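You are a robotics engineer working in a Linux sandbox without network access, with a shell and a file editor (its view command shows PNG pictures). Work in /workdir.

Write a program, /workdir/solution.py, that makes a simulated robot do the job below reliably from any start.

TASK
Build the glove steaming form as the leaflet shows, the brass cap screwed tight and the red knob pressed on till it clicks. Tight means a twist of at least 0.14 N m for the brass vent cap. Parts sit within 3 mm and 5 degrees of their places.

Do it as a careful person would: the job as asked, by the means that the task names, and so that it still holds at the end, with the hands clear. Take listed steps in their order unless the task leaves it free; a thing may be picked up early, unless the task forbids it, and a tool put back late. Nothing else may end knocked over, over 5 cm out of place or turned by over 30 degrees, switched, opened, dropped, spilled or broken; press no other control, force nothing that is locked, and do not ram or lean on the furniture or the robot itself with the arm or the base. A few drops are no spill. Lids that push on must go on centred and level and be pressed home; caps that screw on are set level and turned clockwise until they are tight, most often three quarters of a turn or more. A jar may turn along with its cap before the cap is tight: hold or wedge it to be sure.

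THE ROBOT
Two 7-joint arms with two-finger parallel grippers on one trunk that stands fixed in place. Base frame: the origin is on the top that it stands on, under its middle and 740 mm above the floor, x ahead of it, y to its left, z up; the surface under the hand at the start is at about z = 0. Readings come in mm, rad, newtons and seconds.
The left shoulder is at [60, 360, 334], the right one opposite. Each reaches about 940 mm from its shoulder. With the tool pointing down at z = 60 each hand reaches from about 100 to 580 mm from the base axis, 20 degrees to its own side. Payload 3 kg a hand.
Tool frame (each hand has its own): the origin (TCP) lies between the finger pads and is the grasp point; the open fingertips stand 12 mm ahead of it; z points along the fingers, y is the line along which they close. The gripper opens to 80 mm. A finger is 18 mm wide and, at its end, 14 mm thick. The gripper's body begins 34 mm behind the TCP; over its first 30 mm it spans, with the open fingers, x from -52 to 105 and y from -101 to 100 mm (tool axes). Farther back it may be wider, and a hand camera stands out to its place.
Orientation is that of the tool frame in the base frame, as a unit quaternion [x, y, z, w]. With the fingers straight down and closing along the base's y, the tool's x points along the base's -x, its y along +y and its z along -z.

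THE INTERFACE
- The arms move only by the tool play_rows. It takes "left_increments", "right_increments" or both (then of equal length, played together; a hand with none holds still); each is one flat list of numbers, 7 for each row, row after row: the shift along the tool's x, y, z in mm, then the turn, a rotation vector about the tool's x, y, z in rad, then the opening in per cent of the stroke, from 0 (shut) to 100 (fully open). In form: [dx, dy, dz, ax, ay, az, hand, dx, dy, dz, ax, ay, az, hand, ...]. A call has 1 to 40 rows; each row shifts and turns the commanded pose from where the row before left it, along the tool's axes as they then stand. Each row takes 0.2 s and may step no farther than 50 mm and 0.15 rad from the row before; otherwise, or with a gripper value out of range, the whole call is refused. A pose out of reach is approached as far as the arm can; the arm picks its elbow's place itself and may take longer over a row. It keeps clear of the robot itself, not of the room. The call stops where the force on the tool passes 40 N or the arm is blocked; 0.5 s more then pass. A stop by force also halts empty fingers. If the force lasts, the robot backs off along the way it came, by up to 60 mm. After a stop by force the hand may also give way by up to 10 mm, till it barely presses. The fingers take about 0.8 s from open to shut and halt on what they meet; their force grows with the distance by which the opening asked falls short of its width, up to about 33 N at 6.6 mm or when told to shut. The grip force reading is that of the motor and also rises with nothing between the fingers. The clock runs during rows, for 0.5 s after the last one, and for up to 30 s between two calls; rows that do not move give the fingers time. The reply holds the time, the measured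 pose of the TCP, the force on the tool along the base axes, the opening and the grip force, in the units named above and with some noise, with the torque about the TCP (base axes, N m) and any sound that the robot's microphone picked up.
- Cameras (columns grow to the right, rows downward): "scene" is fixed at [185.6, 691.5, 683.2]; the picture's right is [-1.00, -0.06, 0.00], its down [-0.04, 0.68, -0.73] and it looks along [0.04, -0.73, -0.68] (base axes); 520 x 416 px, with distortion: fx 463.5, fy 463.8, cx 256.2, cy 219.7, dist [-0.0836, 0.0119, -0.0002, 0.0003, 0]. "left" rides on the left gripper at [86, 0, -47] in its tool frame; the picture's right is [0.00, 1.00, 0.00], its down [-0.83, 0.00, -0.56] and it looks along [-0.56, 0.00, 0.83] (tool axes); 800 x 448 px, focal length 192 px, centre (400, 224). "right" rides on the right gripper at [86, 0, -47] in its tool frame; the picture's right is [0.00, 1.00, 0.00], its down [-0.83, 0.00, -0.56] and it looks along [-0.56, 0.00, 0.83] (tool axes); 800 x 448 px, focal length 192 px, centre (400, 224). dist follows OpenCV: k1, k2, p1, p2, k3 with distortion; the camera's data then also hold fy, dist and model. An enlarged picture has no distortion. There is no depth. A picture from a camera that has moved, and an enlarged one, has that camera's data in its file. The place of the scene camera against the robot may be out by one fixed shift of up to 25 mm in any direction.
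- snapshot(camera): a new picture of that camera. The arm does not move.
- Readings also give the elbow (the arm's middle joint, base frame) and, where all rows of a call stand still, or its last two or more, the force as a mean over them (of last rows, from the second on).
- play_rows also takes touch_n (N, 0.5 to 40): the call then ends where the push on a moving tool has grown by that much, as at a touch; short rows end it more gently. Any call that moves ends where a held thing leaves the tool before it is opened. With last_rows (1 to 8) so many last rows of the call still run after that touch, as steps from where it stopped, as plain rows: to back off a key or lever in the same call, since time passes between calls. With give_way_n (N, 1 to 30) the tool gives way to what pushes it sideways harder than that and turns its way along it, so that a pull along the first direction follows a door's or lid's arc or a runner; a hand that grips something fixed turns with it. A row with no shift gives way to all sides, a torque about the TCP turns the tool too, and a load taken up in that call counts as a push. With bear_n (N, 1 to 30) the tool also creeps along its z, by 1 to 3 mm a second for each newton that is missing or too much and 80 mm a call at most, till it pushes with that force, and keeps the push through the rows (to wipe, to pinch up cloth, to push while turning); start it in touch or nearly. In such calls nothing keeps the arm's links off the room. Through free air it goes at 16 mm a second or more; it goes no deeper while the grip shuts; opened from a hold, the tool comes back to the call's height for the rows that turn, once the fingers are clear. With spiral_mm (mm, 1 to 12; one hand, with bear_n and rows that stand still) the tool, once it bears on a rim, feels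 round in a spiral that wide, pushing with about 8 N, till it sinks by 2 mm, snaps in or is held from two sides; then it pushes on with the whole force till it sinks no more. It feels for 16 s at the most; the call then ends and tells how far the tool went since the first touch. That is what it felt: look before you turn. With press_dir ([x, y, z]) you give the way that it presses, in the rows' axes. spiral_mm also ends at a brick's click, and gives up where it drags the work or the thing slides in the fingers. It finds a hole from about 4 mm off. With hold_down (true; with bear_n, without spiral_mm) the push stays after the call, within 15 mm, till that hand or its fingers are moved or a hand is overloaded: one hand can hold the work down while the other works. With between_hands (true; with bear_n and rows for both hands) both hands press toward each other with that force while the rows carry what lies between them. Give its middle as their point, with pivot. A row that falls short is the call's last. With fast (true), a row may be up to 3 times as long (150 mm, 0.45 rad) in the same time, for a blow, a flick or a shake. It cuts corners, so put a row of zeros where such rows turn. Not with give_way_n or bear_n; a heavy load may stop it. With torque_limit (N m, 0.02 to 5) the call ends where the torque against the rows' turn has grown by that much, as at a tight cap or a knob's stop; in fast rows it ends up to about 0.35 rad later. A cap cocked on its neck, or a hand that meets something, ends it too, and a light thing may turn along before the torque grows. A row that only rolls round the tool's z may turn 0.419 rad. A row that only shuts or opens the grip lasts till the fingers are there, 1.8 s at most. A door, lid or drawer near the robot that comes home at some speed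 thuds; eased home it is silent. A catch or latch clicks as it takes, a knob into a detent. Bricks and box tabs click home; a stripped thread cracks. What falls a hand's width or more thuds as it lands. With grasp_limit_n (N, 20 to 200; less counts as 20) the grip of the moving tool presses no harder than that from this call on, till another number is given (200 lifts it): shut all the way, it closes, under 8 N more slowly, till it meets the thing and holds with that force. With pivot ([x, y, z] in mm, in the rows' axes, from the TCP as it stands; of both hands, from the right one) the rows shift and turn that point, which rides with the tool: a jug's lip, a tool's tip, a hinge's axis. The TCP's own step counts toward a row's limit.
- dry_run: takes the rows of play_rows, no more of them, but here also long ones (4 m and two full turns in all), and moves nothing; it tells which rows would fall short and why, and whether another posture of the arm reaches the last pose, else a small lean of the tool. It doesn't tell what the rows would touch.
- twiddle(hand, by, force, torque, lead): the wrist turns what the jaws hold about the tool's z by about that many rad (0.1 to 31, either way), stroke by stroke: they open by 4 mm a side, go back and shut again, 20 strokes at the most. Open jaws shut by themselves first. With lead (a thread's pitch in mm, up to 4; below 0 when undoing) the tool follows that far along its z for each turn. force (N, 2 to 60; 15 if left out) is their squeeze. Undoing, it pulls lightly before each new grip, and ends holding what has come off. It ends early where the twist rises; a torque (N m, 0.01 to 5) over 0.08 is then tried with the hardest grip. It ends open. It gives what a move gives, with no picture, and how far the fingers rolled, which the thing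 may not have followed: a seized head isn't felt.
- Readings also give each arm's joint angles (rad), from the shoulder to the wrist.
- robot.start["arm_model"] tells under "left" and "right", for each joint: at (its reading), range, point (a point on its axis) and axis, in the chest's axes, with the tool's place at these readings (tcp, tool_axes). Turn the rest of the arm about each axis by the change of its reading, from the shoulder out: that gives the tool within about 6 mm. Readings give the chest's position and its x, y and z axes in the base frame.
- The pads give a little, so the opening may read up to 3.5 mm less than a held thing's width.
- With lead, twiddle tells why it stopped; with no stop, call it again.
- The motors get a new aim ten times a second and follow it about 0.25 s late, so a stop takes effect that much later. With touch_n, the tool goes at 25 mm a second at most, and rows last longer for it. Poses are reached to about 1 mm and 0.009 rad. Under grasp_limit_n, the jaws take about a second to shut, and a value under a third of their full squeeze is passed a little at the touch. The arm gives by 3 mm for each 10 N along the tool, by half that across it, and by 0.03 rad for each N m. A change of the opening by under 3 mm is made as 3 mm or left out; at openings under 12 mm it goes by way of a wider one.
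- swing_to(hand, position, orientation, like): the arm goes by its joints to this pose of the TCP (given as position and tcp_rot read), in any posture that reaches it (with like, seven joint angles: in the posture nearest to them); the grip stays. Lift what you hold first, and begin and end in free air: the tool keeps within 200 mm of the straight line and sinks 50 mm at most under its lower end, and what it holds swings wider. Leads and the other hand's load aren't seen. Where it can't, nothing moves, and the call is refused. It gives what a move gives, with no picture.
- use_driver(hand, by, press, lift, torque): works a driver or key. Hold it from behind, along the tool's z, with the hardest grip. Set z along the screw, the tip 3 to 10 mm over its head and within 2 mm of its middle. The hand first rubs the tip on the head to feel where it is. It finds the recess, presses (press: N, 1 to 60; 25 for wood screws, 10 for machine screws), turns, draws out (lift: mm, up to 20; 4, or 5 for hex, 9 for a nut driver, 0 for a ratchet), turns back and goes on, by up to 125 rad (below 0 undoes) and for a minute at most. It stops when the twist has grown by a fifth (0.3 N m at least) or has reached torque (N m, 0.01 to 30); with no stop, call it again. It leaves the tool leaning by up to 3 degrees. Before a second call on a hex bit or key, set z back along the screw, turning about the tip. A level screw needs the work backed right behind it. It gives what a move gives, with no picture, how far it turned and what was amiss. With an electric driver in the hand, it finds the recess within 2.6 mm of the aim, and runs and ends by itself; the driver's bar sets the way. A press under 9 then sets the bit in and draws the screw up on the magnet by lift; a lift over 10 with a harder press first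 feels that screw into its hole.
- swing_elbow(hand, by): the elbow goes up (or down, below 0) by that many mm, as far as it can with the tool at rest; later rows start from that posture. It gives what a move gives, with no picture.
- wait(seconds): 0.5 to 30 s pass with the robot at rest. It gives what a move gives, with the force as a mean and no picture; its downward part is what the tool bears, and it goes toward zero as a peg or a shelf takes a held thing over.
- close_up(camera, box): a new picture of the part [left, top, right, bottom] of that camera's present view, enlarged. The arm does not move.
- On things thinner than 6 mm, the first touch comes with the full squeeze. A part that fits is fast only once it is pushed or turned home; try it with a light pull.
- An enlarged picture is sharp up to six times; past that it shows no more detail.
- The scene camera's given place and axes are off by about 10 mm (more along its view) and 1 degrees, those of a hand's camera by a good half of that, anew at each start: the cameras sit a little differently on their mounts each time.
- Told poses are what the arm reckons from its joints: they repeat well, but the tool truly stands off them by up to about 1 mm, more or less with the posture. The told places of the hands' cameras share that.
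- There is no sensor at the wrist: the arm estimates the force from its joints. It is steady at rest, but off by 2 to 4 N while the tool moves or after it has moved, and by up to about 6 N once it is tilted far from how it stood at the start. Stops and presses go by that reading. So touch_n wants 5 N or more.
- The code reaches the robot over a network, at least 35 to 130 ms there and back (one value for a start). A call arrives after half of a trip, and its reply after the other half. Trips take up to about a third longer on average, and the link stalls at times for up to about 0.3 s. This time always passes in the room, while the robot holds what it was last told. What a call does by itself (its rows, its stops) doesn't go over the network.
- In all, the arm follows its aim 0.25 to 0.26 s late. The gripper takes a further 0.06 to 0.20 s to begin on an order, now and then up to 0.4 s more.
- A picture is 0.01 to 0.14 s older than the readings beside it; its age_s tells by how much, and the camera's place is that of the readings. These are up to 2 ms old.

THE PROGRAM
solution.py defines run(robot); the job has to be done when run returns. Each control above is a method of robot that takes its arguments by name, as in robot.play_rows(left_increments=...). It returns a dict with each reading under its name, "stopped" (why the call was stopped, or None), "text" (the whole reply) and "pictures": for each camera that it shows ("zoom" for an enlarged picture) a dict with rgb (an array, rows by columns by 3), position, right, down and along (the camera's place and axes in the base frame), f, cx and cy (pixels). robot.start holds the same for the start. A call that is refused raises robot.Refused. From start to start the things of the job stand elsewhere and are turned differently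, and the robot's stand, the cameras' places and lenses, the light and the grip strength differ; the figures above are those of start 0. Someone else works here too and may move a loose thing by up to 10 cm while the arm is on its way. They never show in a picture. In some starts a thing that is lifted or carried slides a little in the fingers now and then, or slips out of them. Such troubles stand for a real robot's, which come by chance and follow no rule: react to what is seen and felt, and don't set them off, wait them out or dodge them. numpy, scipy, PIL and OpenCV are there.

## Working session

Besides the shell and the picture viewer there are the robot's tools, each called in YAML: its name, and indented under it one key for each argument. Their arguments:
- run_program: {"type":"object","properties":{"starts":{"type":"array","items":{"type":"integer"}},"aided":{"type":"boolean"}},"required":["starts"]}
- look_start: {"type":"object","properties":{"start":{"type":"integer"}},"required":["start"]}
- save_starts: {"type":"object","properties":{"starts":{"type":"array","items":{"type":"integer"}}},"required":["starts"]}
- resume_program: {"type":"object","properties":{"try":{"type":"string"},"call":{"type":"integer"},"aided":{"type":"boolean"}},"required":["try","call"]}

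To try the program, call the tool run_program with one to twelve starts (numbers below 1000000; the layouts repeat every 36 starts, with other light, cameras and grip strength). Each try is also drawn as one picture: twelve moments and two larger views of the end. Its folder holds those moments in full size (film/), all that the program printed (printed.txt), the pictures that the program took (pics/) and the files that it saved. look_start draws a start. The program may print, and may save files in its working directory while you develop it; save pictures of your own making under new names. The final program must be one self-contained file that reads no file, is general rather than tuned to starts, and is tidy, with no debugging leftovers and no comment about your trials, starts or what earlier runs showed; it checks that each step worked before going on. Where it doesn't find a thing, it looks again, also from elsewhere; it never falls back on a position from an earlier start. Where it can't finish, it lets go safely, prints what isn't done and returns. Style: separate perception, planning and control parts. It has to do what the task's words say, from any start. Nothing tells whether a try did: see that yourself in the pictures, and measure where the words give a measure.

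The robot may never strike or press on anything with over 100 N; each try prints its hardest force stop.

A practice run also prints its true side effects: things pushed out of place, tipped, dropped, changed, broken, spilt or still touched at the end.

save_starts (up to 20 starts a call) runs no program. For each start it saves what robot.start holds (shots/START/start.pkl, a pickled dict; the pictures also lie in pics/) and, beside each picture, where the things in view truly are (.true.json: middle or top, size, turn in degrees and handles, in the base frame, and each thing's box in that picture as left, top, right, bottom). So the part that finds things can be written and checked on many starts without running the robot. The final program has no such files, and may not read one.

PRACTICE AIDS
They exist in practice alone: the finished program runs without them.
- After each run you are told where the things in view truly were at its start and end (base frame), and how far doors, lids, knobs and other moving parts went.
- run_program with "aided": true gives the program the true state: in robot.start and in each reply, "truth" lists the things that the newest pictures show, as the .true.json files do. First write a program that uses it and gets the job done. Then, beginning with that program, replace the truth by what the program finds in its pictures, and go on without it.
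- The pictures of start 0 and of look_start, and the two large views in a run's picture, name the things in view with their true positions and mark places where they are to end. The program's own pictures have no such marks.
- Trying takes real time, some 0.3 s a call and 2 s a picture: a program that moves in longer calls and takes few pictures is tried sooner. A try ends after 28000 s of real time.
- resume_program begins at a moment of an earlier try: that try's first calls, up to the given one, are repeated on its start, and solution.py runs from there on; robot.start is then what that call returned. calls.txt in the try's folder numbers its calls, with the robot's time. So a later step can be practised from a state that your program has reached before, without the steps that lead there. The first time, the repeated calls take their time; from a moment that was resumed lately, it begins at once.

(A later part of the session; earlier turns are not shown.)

```bash
cd /workdir; cat src/h_grasps.py
```

```text
# =============================================================================
# Planning: grips, and where to take and to set a part
# =============================================================================

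PAD_MIDDLE = 3.0            # how far the middle of the pads lies ahead of the TCP
FINGERTIP = 12.0            # how far the fingertips stand ahead of the TCP
HOVER = 60.0                # the height above a grip from which the hand goes straight down
SPINS = np.radians(np.arange(0, 360, 15))
TILTS = (0, 15, -15, 30, -30, 45, -45, 60, -60)
STROKES = np.radians((80, 55, 35))      # how far the wrist may turn the cap at a time
TURNS_NEEDED = {"upright": 0, "slanted": 1, "lying": 1, "lying back": 1, "on end": 1, "on end back": 1,
                "upside down": 2, "flat": 2, "flat back": 2, "leaning": 3}          # till a part stands upright
LEEWAY = 42.0, np.radians(24)           # how far the base or the rack may be shifted and turned to make room
STANDOFF = 4.0              # how far behind a thing the fingertips come down to shove it


class Grip:
    """A way to hold a part: the tool's pose in the part's frame, the width held, and how awkward it is.

    The fingers come down at the start pose. Where that differs, they slide or turn the part as they shut."""

    def __init__(self, tool, width, opening, cost=0.0, start=None):
        self.tool, self.width, self.opening, self.cost = tool, width, min(opening, 80.0), cost
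        self.start = tool if start is None else start

    def at(self, tool):
        return Grip(tool, self.width, self.opening)


def grip_at(point, width, tilt, spin=0, cost=0.0, play=18.0, roll=0, aside=0.0, skew=0):
    """The grip with the pads' middle at a point of the part. Angles are in degrees; a tilt above zero has the camera on top."""
    tilt, spin, roll, skew = np.radians((tilt, spin, roll, skew))
    pads = pose(point, turn(Z, spin) @ turn(Y, tilt) @ DOWN @ turn(Z, roll))
    tool, start = pads @ pose(-PAD_MIDDLE * Z), None
    if aside or skew:
        start = pose(point, turn(X, skew)) @ pose(np.negative(point)) @ tool @ pose(aside * Y)
        play += width / np.cos(skew) - width + 18 * abs(np.tan(skew)) + 2 * abs(aside)
    return Grip(tool, width, width + play, cost + (abs(tilt) * 4 / np.pi + 0.6) * (tilt != 0) + 0.2 * (tilt < 0), start)


def over_table(size, tilt):
    """How far from the axis of a lying round part the pads' middle must be for their corners to clear the table."""
    corner = 9 * (abs(np.sin(np.radians(tilt))) + abs(np.cos(np.radians(tilt))))
    return np.sign(tilt) * max(0.0, corner + 3 - size / 2)


def digit_grips(size, length, rest):
    if rest == "upright":
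        grips = [grip_at((0, 0, length - depth), size, tilt, cost=cost) for depth, cost in ((26, 0), (17, 0.4))
                 for tilt in TILTS + (52, -52, 75, 90)]
        return grips + [grip_at((over_table(size, tilt), 0, length - 24), size, tilt, cost=2) for tilt in (37, 45, 60, 75, -52, -60)]
    steep = (60, 75, 90, 110, 125, -60, -75, -90, -110, -125)
    ways = [(depth, tilt, {"cost": cost, "play": play}) for depth, cost, play in ((24, 0, 18), (17, 0.8, 10), (42, 1.5, 10))
            for tilt in (37, 45, -52) + steep]
    ways += [(depth, tilt, {"cost": 3, "play": 7, "aside": aside}) for depth in (24, 40, 15) for aside in (-20, 20) for tilt in steep]
    ways += [(depth, tilt, {"cost": 2 + skew / 15, "play": 7, "skew": side * skew})
             for depth, skew in ((18, 22), (29, 22), (29, 35), (30, 45)) for side in (-1, 1) for tilt in steep]
    grips = [grip_at((over_table(size, tilt), 0, length - depth), size, tilt, **options) for depth, tilt, options in ways]
    return grips + [grip_at((over_table(size, tilt), 0, length / 2), length, tilt, cost=5, roll=90) for tilt in (90, -90) if length < 72]


def disc_grips(size, height, rest):
    low = height / 2 + 3.5
    if rest == "lying":
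        return [grip_at((over_table(size, tilt), 0, low + 1), size, tilt) for tilt in (45, 55, 62, 70, 80, 90, -45, -55, -75, -90)]
    if rest == "upside down":
        return [grip_at((0, 0, height - rise), size, side * tilt, cost=cost) for rise, cost in ((15, 0), (18, 2))
                for tilt in (127, 135, 143, 150, 158, 180)[:6 - cost] for side in (1, -1)]
    grips = [grip_at((0, 0, low + rise), size, tilt, cost=rise / 3) for rise in (0, 2.5, 5, 7)
             for tilt in TILTS + (37, -37, 53) if rise < 3 or abs(tilt) > 20]
    return grips + [grip_at((0, 0, low + rise), size, tilt, cost=2 + rise / 3, play=8, aside=side * (36 - size / 2))
                    for rise, tilts in ((1, (0, 15)), (4, (30, 45, 50, -22, -30)), (6.5, (50, 55, -30))) for tilt in tilts for side in (-1, 1)]


def cuff_grips(rest):
    if rest == "upright":
        grips = [grip_at((x, 0, 40.5), 32, tilt, spin, cost) for x, cost in ((0, 0), (-12, 2), (12, 2))
                 for tilt in TILTS for spin in (0, 180)]
        return grips + [grip_at((0, 0, 40.5), 64, tilt, spin, 2.5) for tilt in TILTS for spin in (90, 270)]
    if rest == "upside down":
        return [grip_at((0, 0, 12), 66, side * tilt, spin) for tilt in (125, 135, 145, 160, 180) for side in (1, -1) for spin in (90, 270)]
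    ways = [(0, 65, 90)] if "lying" in rest else [(-14, 33, 0), (14, 33, 0)]
    grips = [grip_at((x, 0, z), width, tilt, spin + half) for x, width, spin in ways for half in (0, 180)
             for z, tilts in ((36, (45, 60, 67, 74)), (29, (82, -50, -60, -75, -90))) for tilt in tilts]
    return grips + [grip_at((0, 0, 22.5), 45, 90, spin, 4, roll=roll) for spin in range(0, 360, 18) for roll in (90, -90) if "lying" in rest]


def palm_grips(rest):
    if rest in ("upright", "slanted"):
        return [grip_at((x, 0, z), 24, tilt, spin, cost) for x, z, cost in ((-4, 66, 0), (-22, 66, 1), (16, 66, 1), (-4, 75, 1))
                for tilt in TILTS for spin in (0, 180)]
    if rest in ("lying", "upside down"):
        height, tilts = (62, (37, 45, 60, 90)) if rest == "lying" else (24, (125, 135, 145))
        return [grip_at((-24, 0, height), 24, side * tilt, spin) for tilt in tilts for side in (1, -1) for spin in (0, 180)]
    # Lying flat it is too wide for the jaws: they pinch the wedge under the thumb's socket.
    face = pose((-61, 0, 33.6), turn(Y, np.radians(20)) @ turn(X, -np.pi / 2 if rest == "flat" else np.pi / 2))
    return [Grip(face @ grip_at((0, 0, 1.5 * (tilt != 0)), 20, tilt, spin).tool, 20, 30, abs(tilt) / 10)
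            for tilt in (0, 15, -15) for spin in (0, 180)]


def grips_for(kind, rest):
    if kind in DIGITS:
        return digit_grips(*DIGITS[kind], rest)
    if kind in DISCS:
        return disc_grips(DISCS[kind], SHAPES[kind].height, rest)
    return cuff_grips(rest) if kind == "cuff" else palm_grips(rest)


GRIPS = {(kind, rest): grips_for(kind, rest) for kind in RESTS for rest in RESTS[kind]}
GRIPS.update({(kind, "leaning"): [grip for rest in RESTS[kind] for grip in GRIPS[kind, rest]] for kind in RESTS})
GRIPS["rack", "upright"] = [grip_at((x, 0, 16), 50, tilt, spin, abs(x) / 100) for x in (-105, -45, 0, 45, 105)
                            for tilt in (0, 30, -30, 45, -45, 55, 65) for spin in (0, 180)]


def spun(thing, frame):
    """The poses that a part may have at a place: a round one may be turned at will."""
    return frame @ pose(rotation=turn(Z, SPINS)) if thing.round else frame[None]


def tipped(thing, frames, grip):
    """Poses that lean a little off these, toward or away from the hand; let go in one, a part rights itself."""
    frames = np.concatenate([frames @ grip.tool @ pose(rotation=turn(Y, angle)) @ inverse(grip.tool) for angle in (-0.2, 0.2)])
    return shifted(frames, np.outer([-Thing(thing.kind, frame).gap([]) for frame in frames], Z))


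class Station:
    """Where a hand works: the tool's pose, the part's pose, and the posture from which it comes down by the rise."""

    def __init__(self, cost=np.inf, tool=None, part=None, rise=0.0, joints=None):
        self.cost, self.tool, self.part, self.rise, self.joints = cost, tool, part, rise, joints
        self.stroke = self.opening = 0.0            # for turning, and for pressing
        self.rest = part                            # the part's pose once it is let go


def best_station(room, thing, frames, grip, rise, sight, near=None, path=()):
    """The best of a part's poses at which the hand can come down by the rise, shut or open, and go up again.

    sight gives a height above the station, and a point that the camera should see from there;
    path gives further poses for the tool to pass, in its own frame at the station."""
    tools = frames @ grip.start
    cost = np.where(tools[:, 2, 2] < 0.1, 0.0, np.inf)
    own = placed(frames[0], thing.shape.solids)
    onward = [tools @ step for step in path]
    lifts = [shifted(tools, height * Z) for height in np.linspace(0, rise, int(rise / 18) + 2)]
    for index, each in enumerate(lifts + onward):
        able = np.isfinite(cost)
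        jaws = np.minimum(room.jaw_gap(each[able], grip.opening), room.jaw_gap(each[able], grip.width) + 1)
        body = room.body_gap(each[able], own if index < len(lifts) else ())
        cost[able] = np.maximum(cost[able], 1.5 * crowding(jaws - 0.7, 5) + 3 * crowding(body - 1.5, 10))
        if np.isinf(cost).all():
            return Station()
    if grip.start is not grip.tool:
        load = load_spheres(thing.shape, inverse(grip.tool))
        cost += crowding(gap(room.solids[1:] + ARM_FEET, carry(tools, load[:, :3]), load[:, 3]) + 1, 5)
    able = np.flatnonzero(np.isfinite(cost))
    if not len(able):
        return Station()
    cost[able] += room.blindness(carry(tools[able], MOUNT[:3, 3]) + sight[0] * Z, sight[1])
    moves = [each[able] for each in [lifts[len(lifts) // 2], tools] + onward[2::3]]
    strain, joints = room.reach(lifts[-1][able], moves, near)
    best = np.argmin(cost[able] + strain)
    return Station(cost[able][best] + strain[best], tools[able][best], frames[able][best], rise, joints[best])


def pick_station(room, thing, grip, path=()):
    return best_station(room, thing, spun(thing, thing.frame), grip, HOVER, (HOVER, thing.middle), path=path)


def place_station(room, thing, grip, goal, near=None):
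    held = Grip(grip.tool, grip.width, min(grip.width + 12, grip.opening))
    sight = (goal.travel + 4, goal.frame[:3, 3] + (goal.travel + 6) * Z)
    frames = spun(thing, goal.frame)
    station = best_station(room, thing, frames, held, goal.travel + 35, sight, near)
    if station.cost > 3 and not goal.final and thing.kind in TWINS and not thing.upright:
        leaning = best_station(room, thing, tipped(thing, frames, grip), held, 35, sight, near)
        leaning.cost += 1.5
        station = min(station, leaning, key=lambda each: each.cost)
    station.rest = goal.frame
    return station


def screw_station(room, cap, near):
    """From where to turn the cap, and by how much at a time."""
    stations = []
    for stroke in STROKES:
        path = pose(rotation=turn(Z, np.linspace(0, stroke, 10)[1:]))
        station = best_station(room, cap, spun(cap, cap.frame), Grip(pose(15.5 * Z, DOWN), 28, 40), 45, (45, cap.middle), near, path)
        station.cost, station.stroke = station.cost + 2 / stroke, stroke
        stations.append(station)
    return min(stations, key=lambda station: station.cost)


def press_station(room, thing, near):
    """From where to press on the top of a part with the fingertips."""
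    opening = 18.0 * (thing.kind == "cuff")         # astride the posts
    grip = Grip(pose((thing.shape.height + FINGERTIP) * Z, DOWN), opening, opening)
    station = best_station(room, thing, thing.frame @ pose(rotation=turn(Z, SPINS)), grip, 45, (45, thing.middle), near)
    station.opening = opening
    return station


def shoves(thing):
    """Pushes that slide a thing: the point pushed at, the push, and the pose in which that should leave it."""
    middle = np.r_[thing.middle[:2], max(0.0, thing.gap([])) + 8]
    ways = grid(SPINS[::2], [0], (45, 90)) if thing.kind in RESTS else grid(heading(thing.frame) + SPINS[::6], (0, -66, 66, -85, 85), (40, 52))
    for way, aside, length in ways:
        axes = pose(middle, turn(Z, way))
        path = carry(axes, grid(np.arange(-130, 1), [aside], [0]))
        gaps = distance(thing.solids, path)
        touch, push = path[np.argmax(gaps < max(gaps.min(), 0) + 1)], length * axes[:3, 0]
        if gaps.min() < 0 or not aside:
            yield touch, push, pose(touch + push, turn(Z, -aside * length / (aside ** 2 + 110 ** 2))) @ pose(-touch) @ thing.frame


def shove_station(room, thing, touch, push):
    """From where the shut fingertips can push a thing at a point; the more upright the hand, the better."""
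    jaws, best, fingers = jaw_spheres(0), Station(), Thing(thing.kind, thing.frame, Shape([], [thing.shape.edges]))
    for tilt in (0, 15, -15, 30, -30, 38, -38, 45, -45, 52, -52, 57):
        tools = pose(touch, turn(Z, SPINS) @ turn(Y, np.radians(tilt)) @ DOWN) @ pose(-8 * Z)
        tips, body = ((carry(tools[0], spheres[:, :3])[:, 2] - spheres[:, 3]).min() for spheres in (jaws, BODY_SPHERES))
        tools = shifted(tools, max(touch[2] - 4 - tips, 3 - body) * Z)
        for _ in range(60):
            close = gap(thing.solids, carry(tools, jaws[:, :3]), jaws[:, 3]) < STANDOFF
            tools[close] = shifted(tools[close], -unit(push))
        tools = tools[gap(thing.solids, carry(tools, BODY_SPHERES[:, :3]), BODY_SPHERES[:, 3]) > (8 if thing.kind in RESTS else 18)]
        if len(tools) and abs(tilt) / 15 < best.cost:
            path = [inverse(tools) @ shifted(tools, share * (push + STANDOFF * unit(push))) for share in np.linspace(0, 1, 7)[1:]]
            station = best_station(room, fingers, tools, Grip(pose(), 0, 0), HOVER, (HOVER, touch), path=path)
            station.cost += abs(tilt) / 15
            best = min(best, station, key=lambda each: each.cost)
    return best


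def resting_places(room, thing, rest, spots, count=3):
    """Poses for a part that is to rest in a certain way, at the most open spots of the table."""
    room_at = np.minimum(*(distance(room.solids[1:] + ARM_FEET, spots + z * Z, 150.0) + z / 2 for z in (0, 50)))
    merit = room_at - 0.08 * np.linalg.norm(spots - (320, 0, 15), axis=1)
    angles = [0.0] if thing.round and rest == "upright" else SPINS[::3]
    frames = []
    for _ in range(count):
        spot = spots[merit.argmax()]
        merit[np.linalg.norm(spots - spot, axis=1) < 110] = -np.inf
        frames += [pose((*spot[:2], 0), turn(Z, angle)) @ RESTS[thing.kind][rest] for angle in angles]
    return frames


def useful_rests(thing):
    """The ways of resting from which a part can be brought to the form, the best first."""
    if thing.kind in DIGITS:
        return ["lying", "upright"]
    return ["upright"] if thing.upright else [rest for rest in ("upright", "lying", "lying back") if rest in RESTS[thing.kind]]


class Goal:
    """Where a thing is to go, how deep it sinks in there, whether that is on the form, and whether it slides there."""

    def __init__(self, frame, travel=0.0, final=False, sliding=False):
        self.frame, self.travel, self.final, self.sliding = frame, travel, final, sliding


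class Transfer:
    """One hand's plan to take a thing and set it at a goal."""

    def __init__(self, cost=np.inf, thing=None, hand=None, grip=None, pick=None, goal=None):
        self.cost, self.thing, self.hand, self.grip, self.pick, self.goal = cost, thing, hand, grip, pick, goal


class Carrier:
    """Finds how the hands can move one thing through the given rooms."""

    def __init__(self, rooms, thing, spots, handicap):
        self.rooms, self.thing, self.spots, self._picks = rooms, thing, spots, {}
        self.choices = sorted(((grip.cost + handicap(hand, grip), hand, grip) for hand in rooms
                               for grip in GRIPS.get((thing.kind, thing.rest), ())), key=lambda choice: choice[0])

    def pick(self, hand, grip):
        if (hand, grip) not in self._picks:
            self._picks[hand, grip] = pick_station(self.rooms[hand], self.thing, grip)
        return self._picks[hand, grip]

    def direct(self, goal, limit=np.inf):
        """The cheapest transfer by either hand that costs less than the limit."""
        best = Transfer()
        for cost, hand, grip in self.choices:
            if cost + 0.3 < limit and cost + self.pick(hand, grip).cost < limit:
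                pick = self.pick(hand, grip)
                cost += pick.cost + place_station(self.rooms[hand], self.thing, grip, goal, pick.joints).cost
                if cost < limit:
                    best, limit = Transfer(cost, self.thing, hand, grip, pick, goal), cost
        return best

    def endings(self, goal, rest):
        """The hands and grips that can set the part at a goal once it rests in a certain way, the cheapest first."""
        choices = [(grip.cost + place_station(room, self.thing, grip, goal).cost, hand, grip)
                   for hand, room in self.rooms.items() for grip in GRIPS[self.thing.kind, rest] if grip.start is grip.tool]
        return sorted((choice for choice in choices if choice[0] < np.inf), key=lambda choice: choice[0])[:24]

    def cheapest_pick(self, choices, thing):
        best = np.inf
        for cost, hand, grip in choices:
            if cost + 0.3 < best:
                best = min(best, cost + pick_station(self.rooms[hand], thing, grip).cost)
        return best

    def hardship(self, goal):
        """How awkward it is at best to take the part, plus how awkward to set it."""
        taking = self.cheapest_pick(self.choices, self.thing)
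        return taking if taking == np.inf else taking + (self.endings(goal, useful_rests(self.thing)[0]) + [(np.inf,)])[0][0]

    def places(self, rest):
        return resting_places(self.rooms[HANDS[0]], self.thing, rest, self.spots)

    def cheapest(self, frames, limit=np.inf):
        best = Transfer(limit)
        for frame in frames:
            best = min(best, self.direct(Goal(frame), best.cost), key=lambda plan: plan.cost)
        return best

    def aside(self):
        """A transfer to any free spot."""
        return self.cheapest(self.places(useful_rests(self.thing)[0])[::1 if self.thing.kind in DISCS else 3], 14.0)

    def onward(self):
        """A transfer after which a fallen part is nearer to upright, or at least lies in the open."""
        now = self.thing.rest
        for rest in sorted(RESTS[self.thing.kind], key=TURNS_NEEDED.get):
            frames = self.places(rest)
            cramped = min(np.linalg.norm(carry(frame, self.thing.shape.middle) - self.thing.middle) for frame in frames) > 30
            plan = self.cheapest(frames) if TURNS_NEEDED[rest] < TURNS_NEEDED[now] or rest == now and cramped else Transfer()
            if plan.hand:
                return plan
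        return Transfer()

    def toward(self, goal):
        """The transfer to a goal; or where that is awkward, to a free spot from which it is easier."""
        best = self.direct(goal)
        total = best.cost
        for rest in useful_rests(self.thing) if total > 8 and any(each.cost < np.inf for each in self._picks.values()) else ():
            endings = self.endings(goal, rest)
            onward = [(self.cheapest_pick(endings, Thing(self.thing.kind, frame)) + 3, frame) for frame in self.places(rest)]
            for second, frame in sorted(onward, key=lambda pair: pair[0]):
                first = self.direct(Goal(frame), 2 * (total - second - 0.3)) if second < total else Transfer()
                if first.hand:
                    best, total = first, first.cost / 2 + second
        return best

    def drag(self, frame):
        """The cheapest way to drag the thing over the table to a pose."""
        best, goal, way = Transfer(), Goal(frame, sliding=True), between(self.thing.frame, frame, np.linspace(0, 1, 7)[1:])
        for cost, hand, grip in self.choices:
            if cost + self.pick(hand, grip).cost < best.cost:
                pick = pick_station(self.rooms[hand], self.thing, grip, inverse(self.thing.frame @ grip.tool) @ way @ grip.tool)
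                best = min(best, Transfer(cost + pick.cost, self.thing, hand, grip, pick, goal), key=lambda plan: plan.cost)
        return best

    def shove(self, touch, push):
        """The cheapest way to push the thing at a point."""
        stations = {hand: shove_station(room, self.thing, touch, push) for hand, room in self.rooms.items()}
        hand, station = min(stations.items(), key=lambda pair: pair[1].cost)
        if station.cost == np.inf:
            return Transfer()
        goal = Goal(shifted(self.thing.frame, push + STANDOFF * unit(push)), sliding=True)
        return Transfer(station.cost, self.thing, hand, Grip(inverse(self.thing.frame) @ station.tool, 0, 0), station, goal)

    def slides(self):
        """Each pose to which the thing might slide, with the call that plans that: the rack is dragged, all else shoved."""
        if self.thing.kind != "rack":
            return [(frame, partial(self.shove, touch, push)) for touch, push, frame in shoves(self.thing)]
        frames = [shifted(self.thing.frame, LEEWAY[0] * turn(Z, way) @ X) @ pose(rotation=turn(Z, LEEWAY[1] * spin))
                  for way in SPINS[::3] for spin in (0, -1, 1)]
        return [(frame, partial(self.drag, frame)) for frame in frames]


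class Planner:
    """Decides what to move next, so that a part gets to its place."""

    def __init__(self, world, arms):
        self.world, self.arms = world, arms
        self.parks = {hand: Room(arm, []).reach(pose([(200, arm.side * 700, 420)], turn(Z, arm.side * 1.1) @ DOWN))[1][0]
                      for hand, arm in arms.items()}
        self.parked = {hand: arm_solids(arms[other], self.parks[other]) for hand, other in (HANDS, HANDS[::-1])}
        self.favourite, self.homes = HANDS[0], {}
        self.tried = []             # each hand and grip that did not get the present part to its place

    def room(self, hand, *without):
        """A hand's free space once the other one is out of the way."""
        return Room(self.arms[hand], self.world.solids(*without) + self.parked[hand])

    def handicap(self, hand, grip):
        return 0.7 * (hand != self.favourite) + sum(0.5 + 3 * (way is grip) for name, way in self.tried if name == hand)

    def carrier(self, thing, *gone):
        return Carrier({hand: self.room(hand, thing, *gone) for hand in HANDS}, thing, self.world.spots, self.handicap)

    def goal(self, seat, travel):
        return Goal(self.world.base.frame @ pose(seat), travel, True)

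    def viewpoint(self, hand, x, y):
        """The posture with a hand's camera high over a place, looking at the table's middle strip."""
        pitch = np.arcsin(-MOUNT[0, 2]) - np.arctan2(370 - x, 470)
        tools = pose((x, y, 470), turn(Z, np.radians([0, -15, 15])) @ turn(Y, pitch) @ DOWN) @ pose(-MOUNT[:3, 3])
        costs, joints = self.room(hand).reach(tools)
        return joints[np.argmin(costs + (0, 1, 1))]

    def put_down(self, hand, part, grip, near, goal=None):
        """The station at which a held part can be set on the table: at a goal, or else anywhere."""
        room, rests = self.room(hand), useful_rests(part) + ["lying"] * (not part.upright)
        goals = [goal] * bool(goal) + [Goal(frame) for rest in rests for frame in resting_places(room, part, rest, self.world.spots)]
        best = Station()
        for goal in goals:
            if best.cost > 6:
                best = min(best, place_station(room, part, grip, goal, near), key=lambda station: station.cost)
        return best

    def plan(self, part, seat, travel):
        """The next transfer: of the part itself, or else of something that stands in its way."""
        def hardship(*gone):
            return self.carrier(part, *gone).hardship(self.goal(seat, travel))

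        plan = self.carrier(part).toward(self.goal(seat, travel))
        if plan.cost < 10:
            return plan
        bound = hardship() - 1.5
        for blockers in self.blockers(part):
            cost = hardship(*blockers) + 1.5 * len(blockers) if bound > 6 else np.inf
            other = self.carrier(blockers[0]).aside() if cost < bound else Transfer()
            if other.hand:
                plan, bound = other, cost
        racks = [thing for thing in self.world.loose if thing.kind == "rack"]
        for thing in [part] * (not part.upright or part.kind not in DIGITS) + racks + [self.world.base]:
            if bound > 12 and (thing not in racks or hardship(thing, *self.world.riders(thing)) < bound - 4):
                slide = self.make_room(thing, hardship)
                if slide.cost < bound:
                    plan, bound = slide, slide.cost
        return plan if plan.hand else self.carrier(part).onward()

    def blockers(self, part):
        """Groups of parts that may be in the way to a part, each in the order in which to clear it."""
        near = sorted((thing for thing in self.world.loose if thing.kind in RESTS and thing is not part),
                      key=lambda thing: np.linalg.norm(thing.middle - part.middle))
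        return [[near[index] for index in group] for group in ([0], [1], [2], [0, 1], [0, 2], [0, 1, 2], [0, 1, 2, 3])
                if group[-1] < len(near)]

    def may_go(self, thing, frame):
        """Whether a part would stay well on the table, and the base or the rack near where it first stood."""
        if thing.kind in RESTS:
            before, after = (np.linalg.norm(self.world.spots - carry(each, thing.shape.middle), axis=1).min() for each in (thing.frame, frame))
            return after < max(before, 100)
        step = difference(self.homes.setdefault(thing.kind, thing.frame), frame)
        return np.linalg.norm(step[:3]) < 1.1 * LEEWAY[0] and abs(step[5]) < 1.1 * LEEWAY[1]

    def make_room(self, thing, hardship):
        """A short slide of the part itself, the rack or the base, after which the part is easier to handle."""
        riders, home, edges = self.world.riders(thing), thing.frame, thing.shape.edges
        others, carrier = self.world.solids(thing, *riders) + POLE + ARM_FEET, self.carrier(thing, *riders)
        carrier.thing, best = Thing(thing.kind, home, self.world.laden(thing, riders)), Transfer()

        def clearances(frame):
            points = carry(between(home, frame, np.linspace(0, 1, 7)), edges[:, :3]) + 2 * Z
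            return (distance(others, points, 2 * FAR) - edges[:, 6]).min(1)

        for frame, planning in sorted(carrier.slides(), key=lambda slide: -clearances(slide[0])[-1]):
            gaps = clearances(frame)
            free = gaps.min() > min(gaps[0] - 1.5, 6) and self.may_go(thing, frame)
            slide = planning() if free and best.cost > 9 else Transfer()
            if slide.hand:
                self.world.move(thing, frame)
                cost = hardship()
                if cost > 12 and thing.kind == "rack":
                    cost = min(cost, hardship(*riders) + 1.5 * len(riders))
                slide.thing, slide.cost = thing, 3 + slide.cost / 2 + cost
                self.world.move(thing, home)
                best = min(best, slide, key=lambda plan: plan.cost)
        return best
```

```bash
cd /workdir; cat src/g_room.py src/i_control.py
```

```text
# =============================================================================
# Planning: clearance and ways for one arm
# =============================================================================

# The table, its far rim and the camera pole; and how far the robot keeps its hands from the feet of its arms.
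FIXTURES = solid((0, 0, -500), (4000, 4000, 1000)) + solid((1200, 0, 250), (1000, 4000, 500)) + POLE
ARM_KEEP_OUT = [part for y in (-355, 355) for part in rod(61, y, 0, 390, 198)]

# Spheres (x, y, z, radius) that cover the gripper's body and camera, in the tool's frame.
BODY_SPHERES = np.array(
    [(x, y, -41, 7) for x in (-13, 13) for y in np.linspace(-94, 94, 15)]
    + [(0, y, -56, 22) for y in np.linspace(-80, 80, 9)] + [(0, y, -80, 31) for y in np.linspace(-70, 70, 7)]
    + [(x, y, -93, 12) for x in (-14, 14) for y in (-89, 89)]
    + [(x, y, z, 8) for x in (-44, -32) for y in (-8, 8) for z in (-53, -73)]
    + [(91.7, y, -65.3, 17) for y in (-4, 4)] + [(70, 0, -78, 14), (52, 0, -86, 14), (35, 0, -94, 14)]
    + [(0, 0, -128, 45)] + [(-k, side * k, -130, 26) for k in (30, 50) for side in (-1, 1)], float)
JAW_SPHERES = np.array([(x, y, z, 4.5) for x in (-4.3, 4.3) for y in (4.5, 10) for z in (-1.5, 7.5)]
                       + [(x * side, y, z, r) for side in (-1, 1) for x, y, z, r in
                          ((4.5, 14.5, -10, 5.5), (5, 19.5, -18.5, 5.5), (4, 19.5, -28, 7))])
NO_LOAD = np.zeros((0, 4))
FAR = 40.0          # a clearance beyond which more does not count


def jaw_spheres(opening):
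    spheres = JAW_SPHERES + (0, opening / 2, 0, 0)
    return np.vstack([spheres, spheres * (1, -1, 1, 1)])


def load_spheres(shape, frame):
    """Spheres that outline a part held at a pose in the tool's frame."""
    edges = shape.edges[::max(1, len(shape.edges) // 30)]
    return np.c_[carry(frame, edges[:, :3]), edges[:, 6] + 1]


def arm_solids(arm, joints):
    """An arm with its gripper, as something for the other arm to keep well clear of."""
    links = arm.links(joints)
    tool = links[6] @ arm.tool
    solids = [part for centre, radius in zip(arm.spheres(links), ARM_SPHERES[:, 4] + 25)
              for part in solid(centre, [2 * radius] * 3, radius, radius)]
    return solids + placed(tool, solid((0, 0, -70), (110, 204, 160), 20) + solid((70, 0, -75), (80, 30, 56)))


def gap(solids, centres, radii):
    if not len(radii):
        return np.full(centres.shape[:-2], FAR)
    return np.minimum((distance(solids, centres, FAR + radii.max()) - radii).min(-1), FAR)


def sphere_gap(centres, radii, others, other_radii):
    lengths = np.linalg.norm(centres[..., :, None, :] - others[..., None, :, :], axis=-1)
    return (lengths - radii[:, None] - other_radii).min((-1, -2))


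def crowding(clearance, wanted):
    """A cost that rises as a clearance shrinks, and is infinite once it is gone."""
    with np.errstate(invalid="ignore"):
        return np.where(clearance > 0, np.clip(1 - clearance / wanted, 0, 1) ** 2, np.inf)


class Room:
    """The free space of one arm among the given solids."""

    def __init__(self, arm, solids):
        self.arm, self.solids = arm, FIXTURES + solids

    def jaw_gap(self, tools, opening, load=NO_LOAD, more=()):
        spheres = np.vstack([jaw_spheres(opening), load])
        return gap(self.solids + ARM_FEET + list(more), carry(tools, spheres[:, :3]), spheres[:, 3])

    def body_gap(self, tools, more=()):
        centres = carry(tools, BODY_SPHERES[:, :3])
        return gap(self.solids + ARM_FEET + ARM_KEEP_OUT + list(more), centres, BODY_SPHERES[:, 3])

    def arm_gap(self, joints):
        """Clearance of the arm's links from the room, and of its far end and forearm from its own upper arm."""
        links = self.arm.links(joints)
        centres, radii = self.arm.spheres(links), ARM_SPHERES[:, 4]
        outer = np.r_[4:len(radii)]
        room = np.minimum(gap(self.solids, centres[..., outer, :], radii[outer]),
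                          gap(ARM_FEET, centres[..., 15:, :], radii[15:]))
        large = BODY_SPHERES[BODY_SPHERES[:, 3] > 15]
        far = np.concatenate([centres[..., -6:, :], carry(links[..., 6, :, :] @ self.arm.tool, large[:, :3])], -2)
        own = sphere_gap(far, np.r_[radii[-6:], large[:, 3]], centres[..., :9, :], radii[:9])
        folded = sphere_gap(centres[..., 18:24, :], radii[18:24] + 13, centres[..., :4, :], radii[:4])
        return np.minimum(room, np.minimum(own, folded))

    def blindness(self, eyes, point):
        """A cost for camera places that are too close to something, or from which a point is hidden."""
        rays = point + (eyes[:, None] - point) * np.linspace(0.1, 1, 16)[:, None]
        gaps = distance(self.solids, rays, FAR)
        return 2.0 * (gaps.min(1) < 1) + 6 * np.clip(1 - gaps[:, -1] / FAR, 0, 1) ** 2

    def strain(self, joints):
        """A cost for postures near a joint's end, stretched out or twisted."""
        slack = np.minimum(joints - self.arm.limits[:, 0], self.arm.limits[:, 1] - joints)
        cost = (3 * crowding(slack - 0.08, 0.45).sum(-1) + 3 * crowding(joints[..., 3] - 0.6, 0.4)
                + np.clip(joints[..., 0] - 1.0, 0, 0.2) * 3 + 0.15 * (np.abs(joints[..., 2]) + np.abs(joints[..., 4])))
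        return np.nan_to_num(cost, nan=np.inf, posinf=np.inf)

    def reach(self, tools, moves=(), near=None):
        """For each tool pose the cost of its best posture and that posture, such that the arm can
        go on from there through the moves (each a stack of tool poses, one for each of the first)."""
        joints = self.arm.postures(tools)
        cost = self.strain(joints)
        if near is not None:
            cost += 0.04 * np.nan_to_num(np.abs(joints - near).sum(-1))
        cost[cost > np.sort(cost, 1)[:, [29]]] = np.inf
        able = np.isfinite(cost)
        cost[able] += 2 * crowding(self.arm_gap(joints[able]) - 8, 30)
        order = np.argsort(cost, 1)[:, :5]
        joints, cost = np.take_along_axis(joints, order[..., None], 1), np.take_along_axis(cost, order, 1)
        rows, columns = np.nonzero(np.isfinite(cost))
        moved, worst = joints[rows, columns], np.zeros(len(rows))
        for targets in moves if len(rows) else ():
            before, moved = moved, self.arm.follow(moved, targets[rows])
            lost = ~(np.abs(moved - before).max(1) < 1.2)
            moved[lost] = before[lost]
            worst = np.maximum(worst, self.strain(moved) + 2 * crowding(self.arm_gap(moved) - 8, 30))
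            worst[lost] = np.inf
        cost[rows, columns] = np.maximum(cost[rows, columns], worst) + 0.1 * cost[rows, columns]
        best = cost.argmin(1)
        return cost.min(1), joints[np.arange(len(tools)), best]

    def swing_gap(self, joints, opening, load):
        tools = self.arm.forward(joints)
        return np.minimum(np.minimum(self.jaw_gap(tools, opening, load), self.body_gap(tools)), self.arm_gap(joints))

    def route(self, start, goal, opening, load=NO_LOAD):
        """Postures that lead from one posture to another, as clear of everything as can be; None if there are none."""
        for clearance, rounds in ((22.0, 16), (13.0, 30), (7.0, 60)):
            way = Router(self, np.array([start, goal]), opening, load, clearance).way(rounds)
            if way:
                return [stop for first, last in zip(way, way[1:]) for stop in self._split(first, last)]
        return None

    def _split(self, first, last):
        """A swing, halved until each piece keeps near its straight line."""
        shares = np.linspace(0, 1, 9)[:, None]
        places = self.arm.forward(first + shares * (last - first))[:, :3, 3]
        bow = np.linalg.norm(places - places[0] - shares * (places[-1] - places[0]), axis=1).max()
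        if bow < 110 and places[:, 2].min() > places[[0, -1], 2].min() - 25:
            return [last]
        return self._split(first, (first + last) / 2) + self._split((first + last) / 2, last)


class Router:
    """Searches for swings between two postures that keep a clearance; near the ends they need only not get closer."""

    SWAY = np.array([310, 310, 220, 250, 125, 140, 60])     # about how far each joint moves the arm, for each rad

    def __init__(self, room, ends, opening, load, clearance):
        self.arm, self.ends, self.clearance = room.arm, ends, clearance
        self.gaps = lambda joints: room.swing_gap(joints, opening, load)
        self.end_gaps = self.gaps(ends)

    def lengths(self, firsts, lasts):
        return np.linalg.norm((firsts[:, None] - lasts) * self.SWAY, axis=2)

    def free(self, joints):
        eased = self.end_gaps - 1.5 + (self.clearance / 80) ** 2 * np.abs(joints[:, None] - self.ends) @ self.SWAY
        return self.gaps(joints) > np.minimum(eased.min(1), self.clearance)

    def advance(self, firsts, lasts):
        """For each swing, the share of it that is free."""
        counts = (np.abs(lasts - firsts) @ self.SWAY / (0.8 * self.clearance)).astype(int) + 2
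        free = self.free(np.vstack([np.linspace(first, last, count + 1)[1:] for first, last, count in zip(firsts, lasts, counts)]))
        return np.array([np.cumprod(part).mean() for part in np.split(free, np.cumsum(counts)[:-1])])

    def way(self, rounds):
        """Straight across or over raised stops if that will do, or else by exploring."""
        tools = self.arm.forward(self.ends)
        raised = [self.arm.follow(self.ends, shifted(tools, rise * Z), 10) for rise in (50, 110, 190, 280)]
        stops = np.vstack(raised + [(first + last) / 2 for first, last in raised])
        stops = stops[self.arm.slack(stops) > 0.05]
        stops = np.vstack([self.ends, stops[self.free(stops)]])
        way = self.shortest(stops)
        chain = [] if way else self.explore(rounds)
        if chain:
            halves = np.add(chain[:-1], chain[1:]) / 2
            way = self.shortest(np.vstack([stops, chain[1:-1], halves])) or chain
        return way

    def shortest(self, stops):
        """The shortest free way from the first stop to the second; a swing is checked only once a way needs it."""
        lengths, checked = self.lengths(stops, stops) + 90, set()
        for _ in range(80):
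            before, way = dijkstra(lengths, indices=1, return_predecessors=True)[1], [0]
            while before[way[-1]] >= 0:
                way.append(before[way[-1]])
            if way[-1] != 1:
                break
            new = np.array([pair for pair in zip(way, way[1:]) if pair not in checked], int).reshape(-1, 2)
            checked.update(map(tuple, new))
            blocked = new[self.advance(*stops[new.T]) < 1] if len(new) else new
            if not len(blocked):
                return list(stops[way])
            lengths[blocked[:, 0], blocked[:, 1]] = lengths[blocked[:, 1], blocked[:, 0]] = np.inf
        return None

    def explore(self, rounds):
        """Grow a tree of free swings from each end till the two meet; returns the stops along them."""
        random, trees = np.random.default_rng(0), [[[end]] for end in self.ends]
        for _ in range(rounds):
            side = int(len(trees[1]) < len(trees[0]))
            tips = np.array([branch[-1] for branch in trees[side]])
            aims = tips[random.integers(len(tips), size=40)] + random.normal(0, 1, (40, 7)) * random.choice((30, 70, 150), (40, 1)) / self.SWAY
            grown = self.grow(trees[side], np.clip(aims, *(self.arm.limits + (0.08, -0.08)).T))
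            grown = [branch for branch, _ in grown if branch][:6]
            met = self.grow(trees[1 - side], np.array([branch[-1] for branch in grown])) if grown else []
            for branch, (other, arrived) in zip(grown, met):
                if arrived:
                    return (branch + other[-2::-1])[::1 - 2 * side]
        return None

    def grow(self, tree, aims):
        """Extend the nearest branch toward each aim; returns each new branch and whether it arrived."""
        tips = np.array([branch[-1] for branch in tree])
        lengths = self.lengths(aims, tips)
        nearest = lengths.argmin(1)
        shares = self.advance(tips[nearest], aims)
        shares = np.where(shares < 1, 0.7 * shares, 1.0)
        branches = [tree[index] + [tips[index] + share * (aim - tips[index])] if share * length > 15 or share == 1 else None
                    for index, share, aim, length in zip(nearest, shares, aims, lengths.min(1))]
        tree += [branch for branch in branches if branch]
        return list(zip(branches, shares == 1))


# =============================================================================
# Control: one arm
# =============================================================================

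DETAIL = 4.5                # pixels for each mm, at most, in a close look


class Trouble(Exception):
    """A step that did not work."""


class Lost(Trouble):
    """A thing that is not where it was last seen."""


class Hand:
    """The readings, moves and camera of one arm."""

    def __init__(self, robot, name):
        self.robot, self.name, self.mount = robot, name, MOUNT
        self.arm = Kinematics(robot.start, name)
        self.part = self.grip = None                    # what the hand holds, and how
        self.tries = 0                                  # how often it has tried to mount the part with this grip
        self.own_view = None                            # the camera's picture of the open fingers
        self._note(robot.start)
        self.order = min(100.0, self.width / 0.8)       # the opening last asked for, in per cent

    def _note(self, reply):
        self.tool = pose(reply[self.name + "_position"], Rotation.from_quat(reply[self.name + "_tcp_rot"]).as_matrix())
        self.joints = np.array(reply[self.name + "_joint angles"])
        self.width = reply[self.name + "_grip_width"]
        self.twist = reply[self.name + "_torque"][2]
        self.stopped, self.heard = reply.get("stopped"), str(reply.get("heard", ""))
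        return not self.stopped

    @property
    def held(self):
        """The pose of the part in the hand."""
        return self.tool @ inverse(self.grip.tool)

    @property
    def has_part(self):
        """Whether the opening still fits the part that was taken."""
        return -4.5 < self.width - self.grip.width < 3

    @property
    def load(self):
        return load_spheres(self.part.shape, inverse(self.grip.tool)) if self.part else NO_LOAD

    @property
    def jaws(self):
        return placed(self.tool, jaw_solids(self.width))

    @property
    def holding(self):
        """The solids of the part in the hand."""
        return placed(self.held, self.part.shape.solids) if self.part else []

    def _flat(self, steps):
        return {self.name + "_increments": [float(value) for step in steps for value in (*step, self.order)]}

    def play(self, steps, **options):
        """Play rows; False if they were stopped."""
        return all(self._note(self.robot.play_rows(**self._flat(steps[first:first + 40]), **options))
                   for first in range(0, len(steps), 40))

    def _steps(self, targets, pace, spin=0.12):
        steps, here = [], self.tool
        for target in targets:
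            whole = difference(here, target)
            count = int(max(np.linalg.norm(whole[:3]) / pace, np.linalg.norm(whole[3:5]) / 0.08, abs(whole[5]) / spin)) + 1
            for there in between(here, target, np.arange(1, count + 1) / count):
                steps.append(difference(here, there))
                here = there
        return steps

    def try_move(self, *targets, pace=25.0, spin=0.12, **options):
        """Go along straight lines through the tool poses, by so many mm a row; False if the move was stopped."""
        return self.play(self._steps(targets, pace, spin), **options)

    def move(self, *targets, **options):
        if not self.try_move(*targets, **options):
            raise Trouble(f"the {self.name} hand was stopped: {self.stopped}")

    def settle(self, target):
        """Go to a tool pose as exactly as the arm can."""
        for _ in range(3):
            self.move(target, pace=15.0)
            if np.linalg.norm(difference(self.tool, target) * (1, 1, 1, 50, 50, 50)) < 0.4:
                break

    def ease(self, target, pace=5.0):
        """Go down to a tool pose, feeling for anything in the way; False if something is."""
        if not self.try_move(shifted(target, Z), pace=pace, touch_n=10):
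            return False
        self.settle(target)
        return True

    def rise(self, height, **options):
        self.move(shifted(self.tool, (0, 0, height)), **options)

    def twiddle(self, angle):
        """One clockwise stroke on a cap; False if it met the twist of a tight one."""
        free = self._note(self.robot.twiddle(hand=self.name, by=float(angle), force=15, torque=0.2, lead=1.5))
        self.order = self.width / 0.8
        return free

    def bear(self, force, **options):
        """Press straight down with a force."""
        return self.play([np.zeros(6)] * 8, bear_n=force, press_dir=(-self.tool[2, :3]).tolist(), **options)

    def can_reach(self, *targets):
        return "every row is in reach" in self.robot.dry_run(**self._flat(self._steps(targets, 20.0)))["text"]

    def open_to(self, width, **options):
        self.order = float(np.clip(width / 0.8, 0, 100))
        self.play([np.zeros(6)], **options)

    def shut(self, force=200):
        self.open_to(0, grasp_limit_n=force)

    def swing(self, joints, halvings=2):
        """Go to a posture. Where the robot refuses the swing, go half way first, and the last piece by rows."""
        tool = self.arm.forward(joints)
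        try:
            if not self._note(self.robot.swing_to(hand=self.name, position=tool[:3, 3].tolist(), like=joints.tolist(),
                                                  orientation=Rotation.from_matrix(tool[:3, :3]).as_quat().tolist())):
                raise Trouble(f"the {self.name} arm was stopped: {self.stopped}")
        except self.robot.Refused:
            if halvings:
                self.swing((self.joints + joints) / 2, halvings - 1)
                self.swing(joints, halvings - 1)
            else:
                self.move(*self.arm.forward(np.linspace(self.joints, joints, 5)[1:]))

    def wait(self, seconds=0.5):
        self._note(self.robot.wait(seconds=seconds))

    def _shot(self, left, top, zoom):
        width, height = WIDTH / zoom, HEIGHT / zoom
        left, top = float(np.clip(left, 0, WIDTH - width)), float(np.clip(top, 0, HEIGHT - height))
        return self.robot.close_up(camera=self.name, box=[left, top, left + width, top + height])["pictures"]["zoom"]

    def overview(self):
        """Four enlarged pictures of what lies beyond the fingers, joined into one."""
        zoom = 3.5
        shots = [[self._shot(WIDTH / 2 + column * WIDTH / zoom, 52 + row * HEIGHT / zoom, zoom) for column in (-1, 0)]
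                 for row in (0, 1)]
        rgb = join(*(join(left["rgb"], right["rgb"], 1) for left, right in shots), 0)
        return Picture({**shots[0][0], "rgb": rgb}, self.tool[:3, 3], self.mount, self.jaws + self.holding)

    def look(self, points, border, near=()):
        """An enlarged picture of these points, with at least so many mm around them."""
        local = carry(inverse(self.tool @ self.mount), np.atleast_2d(points))
        depth = np.maximum(local[:, 2:], 30.0)
        pixels, around = local[:, :2] / depth * FOCAL + (WIDTH / 2, HEIGHT / 2), border * FOCAL / depth
        low, high = np.maximum((pixels - around).min(0), 0), np.minimum((pixels + around).max(0), (WIDTH, HEIGHT))
        zoom = np.clip(min(*(WIDTH, HEIGHT) / np.maximum(high - low, 1), DETAIL * depth.mean() / FOCAL), 1.0, 6.0)
        return Picture(self._shot(*(low + high - np.array((WIDTH, HEIGHT)) / zoom) / 2, zoom), self.tool[:3, 3], self.mount, near)

    def calibrate(self):
        """Find the camera's true place on the tool; False if the fingers did not show clearly."""
        self.own_view = Picture(self._shot(210, 235, 2.1), self.tool[:3, 3], MOUNT)
        found = find_mount(self.own_view, self.width)
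        self.mount = inverse(found.frame) @ self.own_view.frame
        return found.share > 0.75
```

```bash
cd /workdir; cat dev/log.sh; cat dev/hooks.py; cat dev/stub.py; cat dev/whyreal.py; cat dev/resume.py
```

```text
#!/bin/bash
# short view of a run's log: only poor or large fits, and the steps
python - "$@" <<'PY'
import sys,re
for d in sys.argv[1:]:
    out=[]
    for l in open(f'/workdir/runs/{d}/log.txt'):
        l=l.rstrip();m=re.search(r'#(\d+) (\w*) (.*) s([\d.]+) n(\d+)',l)
        if m:
            v=[abs(float(x)) for x in m[3].split()]
            if float(m[4])<.62 or max(v)>2.2: out.append(l.strip())
            elif l.startswith('tw'): out.append(l.split('#')[0].strip())
        elif re.search(r'  REF |  OFF |calibrate True|grasp True|see_seated \w.* -?[01]\.|lower proud -?0\.',l): continue
        else: out.append(re.sub(r't=(\d+)\.\.(\d+) cpu [\d.]+ ',r'@\2 ',l.strip()).replace('final True','').replace('plan == ','\n  ').replace(' finger',''))
    print('##',d,' | '.join(out)[:3500])
PY
# dev-only logging around the real program
import traceback,functools
DEG=np.array([1,1,1,57.3,57.3,57.3]);ST={'t':0,'n':0,'truth':{}}
_note=Hand._note
def note(s,r):
    ST['t']=r['time'];ST['F']=r[s.name+'_force'];ok=_note(s,r)
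    if s.stopped and ('as much as was asked' not in s.stopped or ST.get('loud')) or 'heard' in r['text']: print(f"    t={r['time']:.0f} {s.name[0]} {s.tool[:3,3].round()} F={ST['F']} w={s.width} heard={s.heard!r}",(s.stopped or '')[:90])
    return ok
Hand._note=note
_search=search
def search(shape,frame,axes,picture,steps,spread,others):
    f=_search(shape,frame,axes,picture,steps,spread,others);f.o=dict(shape=(shape.solids,shape.edges),frame=frame,axes=axes,steps=steps,spread=spread,others=others);return f
def logged(fn):
    def g(thing,*a):
        f=fn(thing,*a);who=sys._getframe(1).f_code.co_name
        if who=='<genexpr>': who='see_loose'
        if who[:4]!='see_': return f
        frame,pic=a[:2] if who=='see_held' else (thing.frame,a[0]);axes=f.o['axes'];ST['n']+=1
        d=difference(axes,f.frame@inverse(frame)@axes)*DEG
        print(f"    #{ST['n']} {who[4:]} {' '.join(f'{v:.1f}' for v in d)} s{f.share:.2f} n{f.count}")
        pickle.dump({**f.o,'frame':frame,'kind':thing.kind,'who':who,'found':f.frame,'share':f.share,'pic':dump(pic)},open(f"s{ST['n']:03d}.pkl",'wb'));return f
    return g
find_on_table,find_in_hand,find_seated=map(logged,(find_on_table,find_in_hand,find_seated))
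def dump(p): return dict(png=cv2.imencode('.png',p.rgb.astype(np.uint8))[1],blocked=cv2.imencode('.png',p.blocked.astype(np.uint8))[1],tool=p.tool,frame=p.frame,focal=p.focal,centre=p.centre)
def trace(cls,name,fmt=lambda r,*a:''):
    f=getattr(cls,name)
    @functools.wraps(f)
    def g(*a,**k):
        t=time.process_time();t0=ST['t'];r=f(*a,**k);print(f"t={t0:.0f}..{ST['t']:.0f} cpu {time.process_time()-t:.1f} {name}",fmt(r,*a));return r
    setattr(cls,name,g)
tilt=lambda g:f'{np.degrees(np.arctan2(np.hypot(*g.tool[2,:2])*np.sign(g.tool[2,0]),-g.tool[2,2])):.0f}'+'*'*(g.start is not g.tool)
trace(Planner,'plan',lambda r,*a:f'== {r.thing.kind} {r.thing.rest.replace("upright","")} {r.hand} tilt {tilt(r.grip)} cost {r.cost:.1f} final {r.goal.final}' if r.hand else 'none')
trace(Job,'grasp',lambda r,j,*a:f'{r} w={j.active.width}');trace(Job,'lower',lambda r,*a:f'proud {r:.1f}');trace(Job,'screw');trace(Job,'press',lambda r,*a:f'{r[0]:.1f} {r[1]}');trace(Job,'survey');trace(Job,'set_aside');trace(Job,'slide')
trace(Job,'see_seated',lambda r,j,p,s:f'{p.kind} {r:.1f}')
trace(Hand,'calibrate',lambda r,h:f'{r} {difference(MOUNT,h.mount)*DEG}')
_slide=Job.slide
def slide(j,*a):
    ST['loud']=1
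    try: _slide(j,*a)
    finally: ST['loud']=0
Job.slide=slide
_swing=Hand.swing
def swing(s,j,halvings=2):
    rob=s.robot
    if halvings<2: return _swing(s,j,halvings)
    class R:
        Refused=rob.Refused
        def __getattr__(_,k): return getattr(rob,k)
        def swing_to(_,**k):
            try: return rob.swing_to(**k)
            except rob.Refused as e: print('  REF',s.name[0],s.joints,np.array(k['like']),np.array(k['position']).round(),str(e)[:200]);raise
    s.robot=R()
    try: _swing(s,j,halvings)
    finally: s.robot=rob
    if np.abs(s.joints-j).max()>.25: print('  OFF',s.name[0],j,s.joints)
Hand.swing=swing
_can=Hand.can_reach
def can_reach(s,*T):
    ok=_can(s,*T)
    if not ok: print('    noreach',T[-1][:3,3],T[-1][:3,0],s.joints,s.robot.dry_run(**s._flat(s._steps(T,20.)))['text'][:200])
    return ok
Hand.can_reach=can_reach
_open=Hand.open_to
def open_to(s,w,**o):
    a=s.twist;_open(s,w,**o)
    if w==40: print(f'tw{a-s.twist:.2f}',end=' ')
Hand.open_to=open_to
_shot=Hand._shot
def shot(s,l,t,z):
    if not ST.get('aided'): return _shot(s,l,t,z)
    class R:
        def close_up(_,**k):
            r=rob.close_up(**k)
            for x in r['truth']: ST['truth'][x['name'],tuple(x['centre'])]=x
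            return r
    rob=s.robot;s.robot=R()
    try: return _shot(s,l,t,z)
    finally: s.robot=rob
Hand._shot=shot
_survey=Job.survey
def survey(j): ST['truth']={};_survey(j)
Job.survey=survey
_update=World.update
def update(w,views,wanted):
    pictures=[p for v in views for p in v[1:]]
    ST['sv']=ST.get('sv',0)+1;T=list(ST['truth'].values())
    pickle.dump(dict(pics=[(dump(p),None) for p in pictures],truth=T,close=[(dump(v[0]),len(v)-1) for v in views],wanted=wanted,base=w.base and w.base.frame,mounted=[(t.kind,t.frame) for t in w.mounted]),open(f"survey{ST['sv']}.pkl",'wb'))
    m=_update(w,views,wanted);left=list(wanted);tr=from_truth(T)[0];err=[]
    for t in w.loose+([w.base] if w.base else []):
        if t.kind in left: left.remove(t.kind)
        e=min([np.linalg.norm(x.middle-t.middle) for x in tr if x.kind==t.kind],default=0)
        if e>4+6*(t.kind=='leaflet'): err.append(f'{t.kind} e{e:.0f}')
    pickle.dump(dict(loose=[(t.kind,t.frame) for t in w.loose],base=w.base and w.base.frame,clutter=w.clutter,spots=w.spots,mounted=len(w.mounted)),open(f"world{ST['sv']}.pkl",'wb'))
    if left+m+err: print('  SURVEY missing',left+m,err)
    return m
World.update=update
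_run=run
def run(robot):
    ST['aided']='truth' in robot.start;keep=sys.stdout;sys.stdout=open('log.txt','w',buffering=1)
    try: _run(robot)
    except Exception: print(traceback.format_exc()[-1500:]);print('EXC',file=keep)
    finally: sys.stdout=keep
    L=open('log.txt').read().split('\n');print(' / '.join(l[l.find('Trying')+14:][:60] if 'Trying' in l else l[:150] for l in L if 'Trying' in l or l.startswith(('Stopped','The '))))
USE_TRUTH=True
exec(open('/workdir/dev/env.py').read());exec(open('/workdir/dev/truth.py').read());exec(compile(open('/workdir/dev/hooks.py').read(),'hooks','exec'))
# planner on a detected world: python dev/whyreal.py RUN SURVEY STEP
import sys;ARG=sys.argv[1:];__name__='x';sys.argv=['x']
exec(open('/workdir/dev/sim.py').read())
def real(run,n,step):
    o=pickle.load(open(f'/workdir/runs/{run}/world{n}.pkl','rb'));job=Sim(Fake(int(run.split('start')[1])%36));w=job.world
    w.loose=[Thing(*t) for t in o['loose']];w.base=Thing('base',o['base']);w.clutter=o['clutter'];w.spots=o['spots']
    for i,(k,seat,_) in enumerate(STEPS[:step]):
        if i>=o['mounted']: w.loose.remove([t for t in w.loose if t.kind==k][0])
        w.mounted.append(Thing(k,w.base.frame@pose(seat)))
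    job.done=step;job.lost=False;job.surveys=1;return job,[t for t in w.loose if t.kind==STEPS[step][0]][0]
if ARG:
    job,part=real(ARG[0],int(ARG[1]),int(ARG[2]));P=job.planner;w=job.world
    _mr=Planner.make_room
    def mr(s,thing,hardship):
        def h(*a): r=hardship(*a);print('    ',thing.kind,thing.frame[:2,3].round(),round(float(np.degrees(heading(thing.frame)))),'hard',round(r,1));return r
        r=_mr(s,thing,h);print('make_room',thing.kind,r.cost);return r
    Planner.make_room=mr;r=_plan(P,part,*STEPS[job.done][1:]);print(r.cost,r.thing and r.thing.kind,r.hand)
exec(open('/workdir/dev/stub.py').read())
def resumed(robot,base,done):
    job=Job(robot);w=job.world;job.done=done
    w.base=Thing('base',pose((*base[:2],0),turn(Z,np.radians(base[2]))))
    w.mounted=[Thing(k,w.base.frame@pose(s)) for k,s,_ in STEPS[:done]]
    for h in job.hands.values(): h.open_to(80)
    job.prepare();return job
def say(h,tag): print(f'[{tag}]',h.tool[:3,3],'F',ST['F'],'w',h.width,h.stopped or '')
def snap(h,name,pts,border=30):
    p=h.look(pts,border);cv2.imwrite(name+'.png',p.rgb[...,::-1]);return p
def truth_of(robot,name):
    for cam in('scene','left','right'):
        for t in robot.snapshot(camera=cam)['truth']:
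            if t['name']==name: return {k:t[k] for k in('centre','yaw','tilt')}
def load_world(job,path):
    o=pickle.load(open(path,'rb'));w=job.world
    w.loose=[Thing(k,f) for k,f in o['loose']];w.move(w.base,o['base']);w.clutter,w.spots=FAR_SIDE,o['spots'];job.lost=False
```

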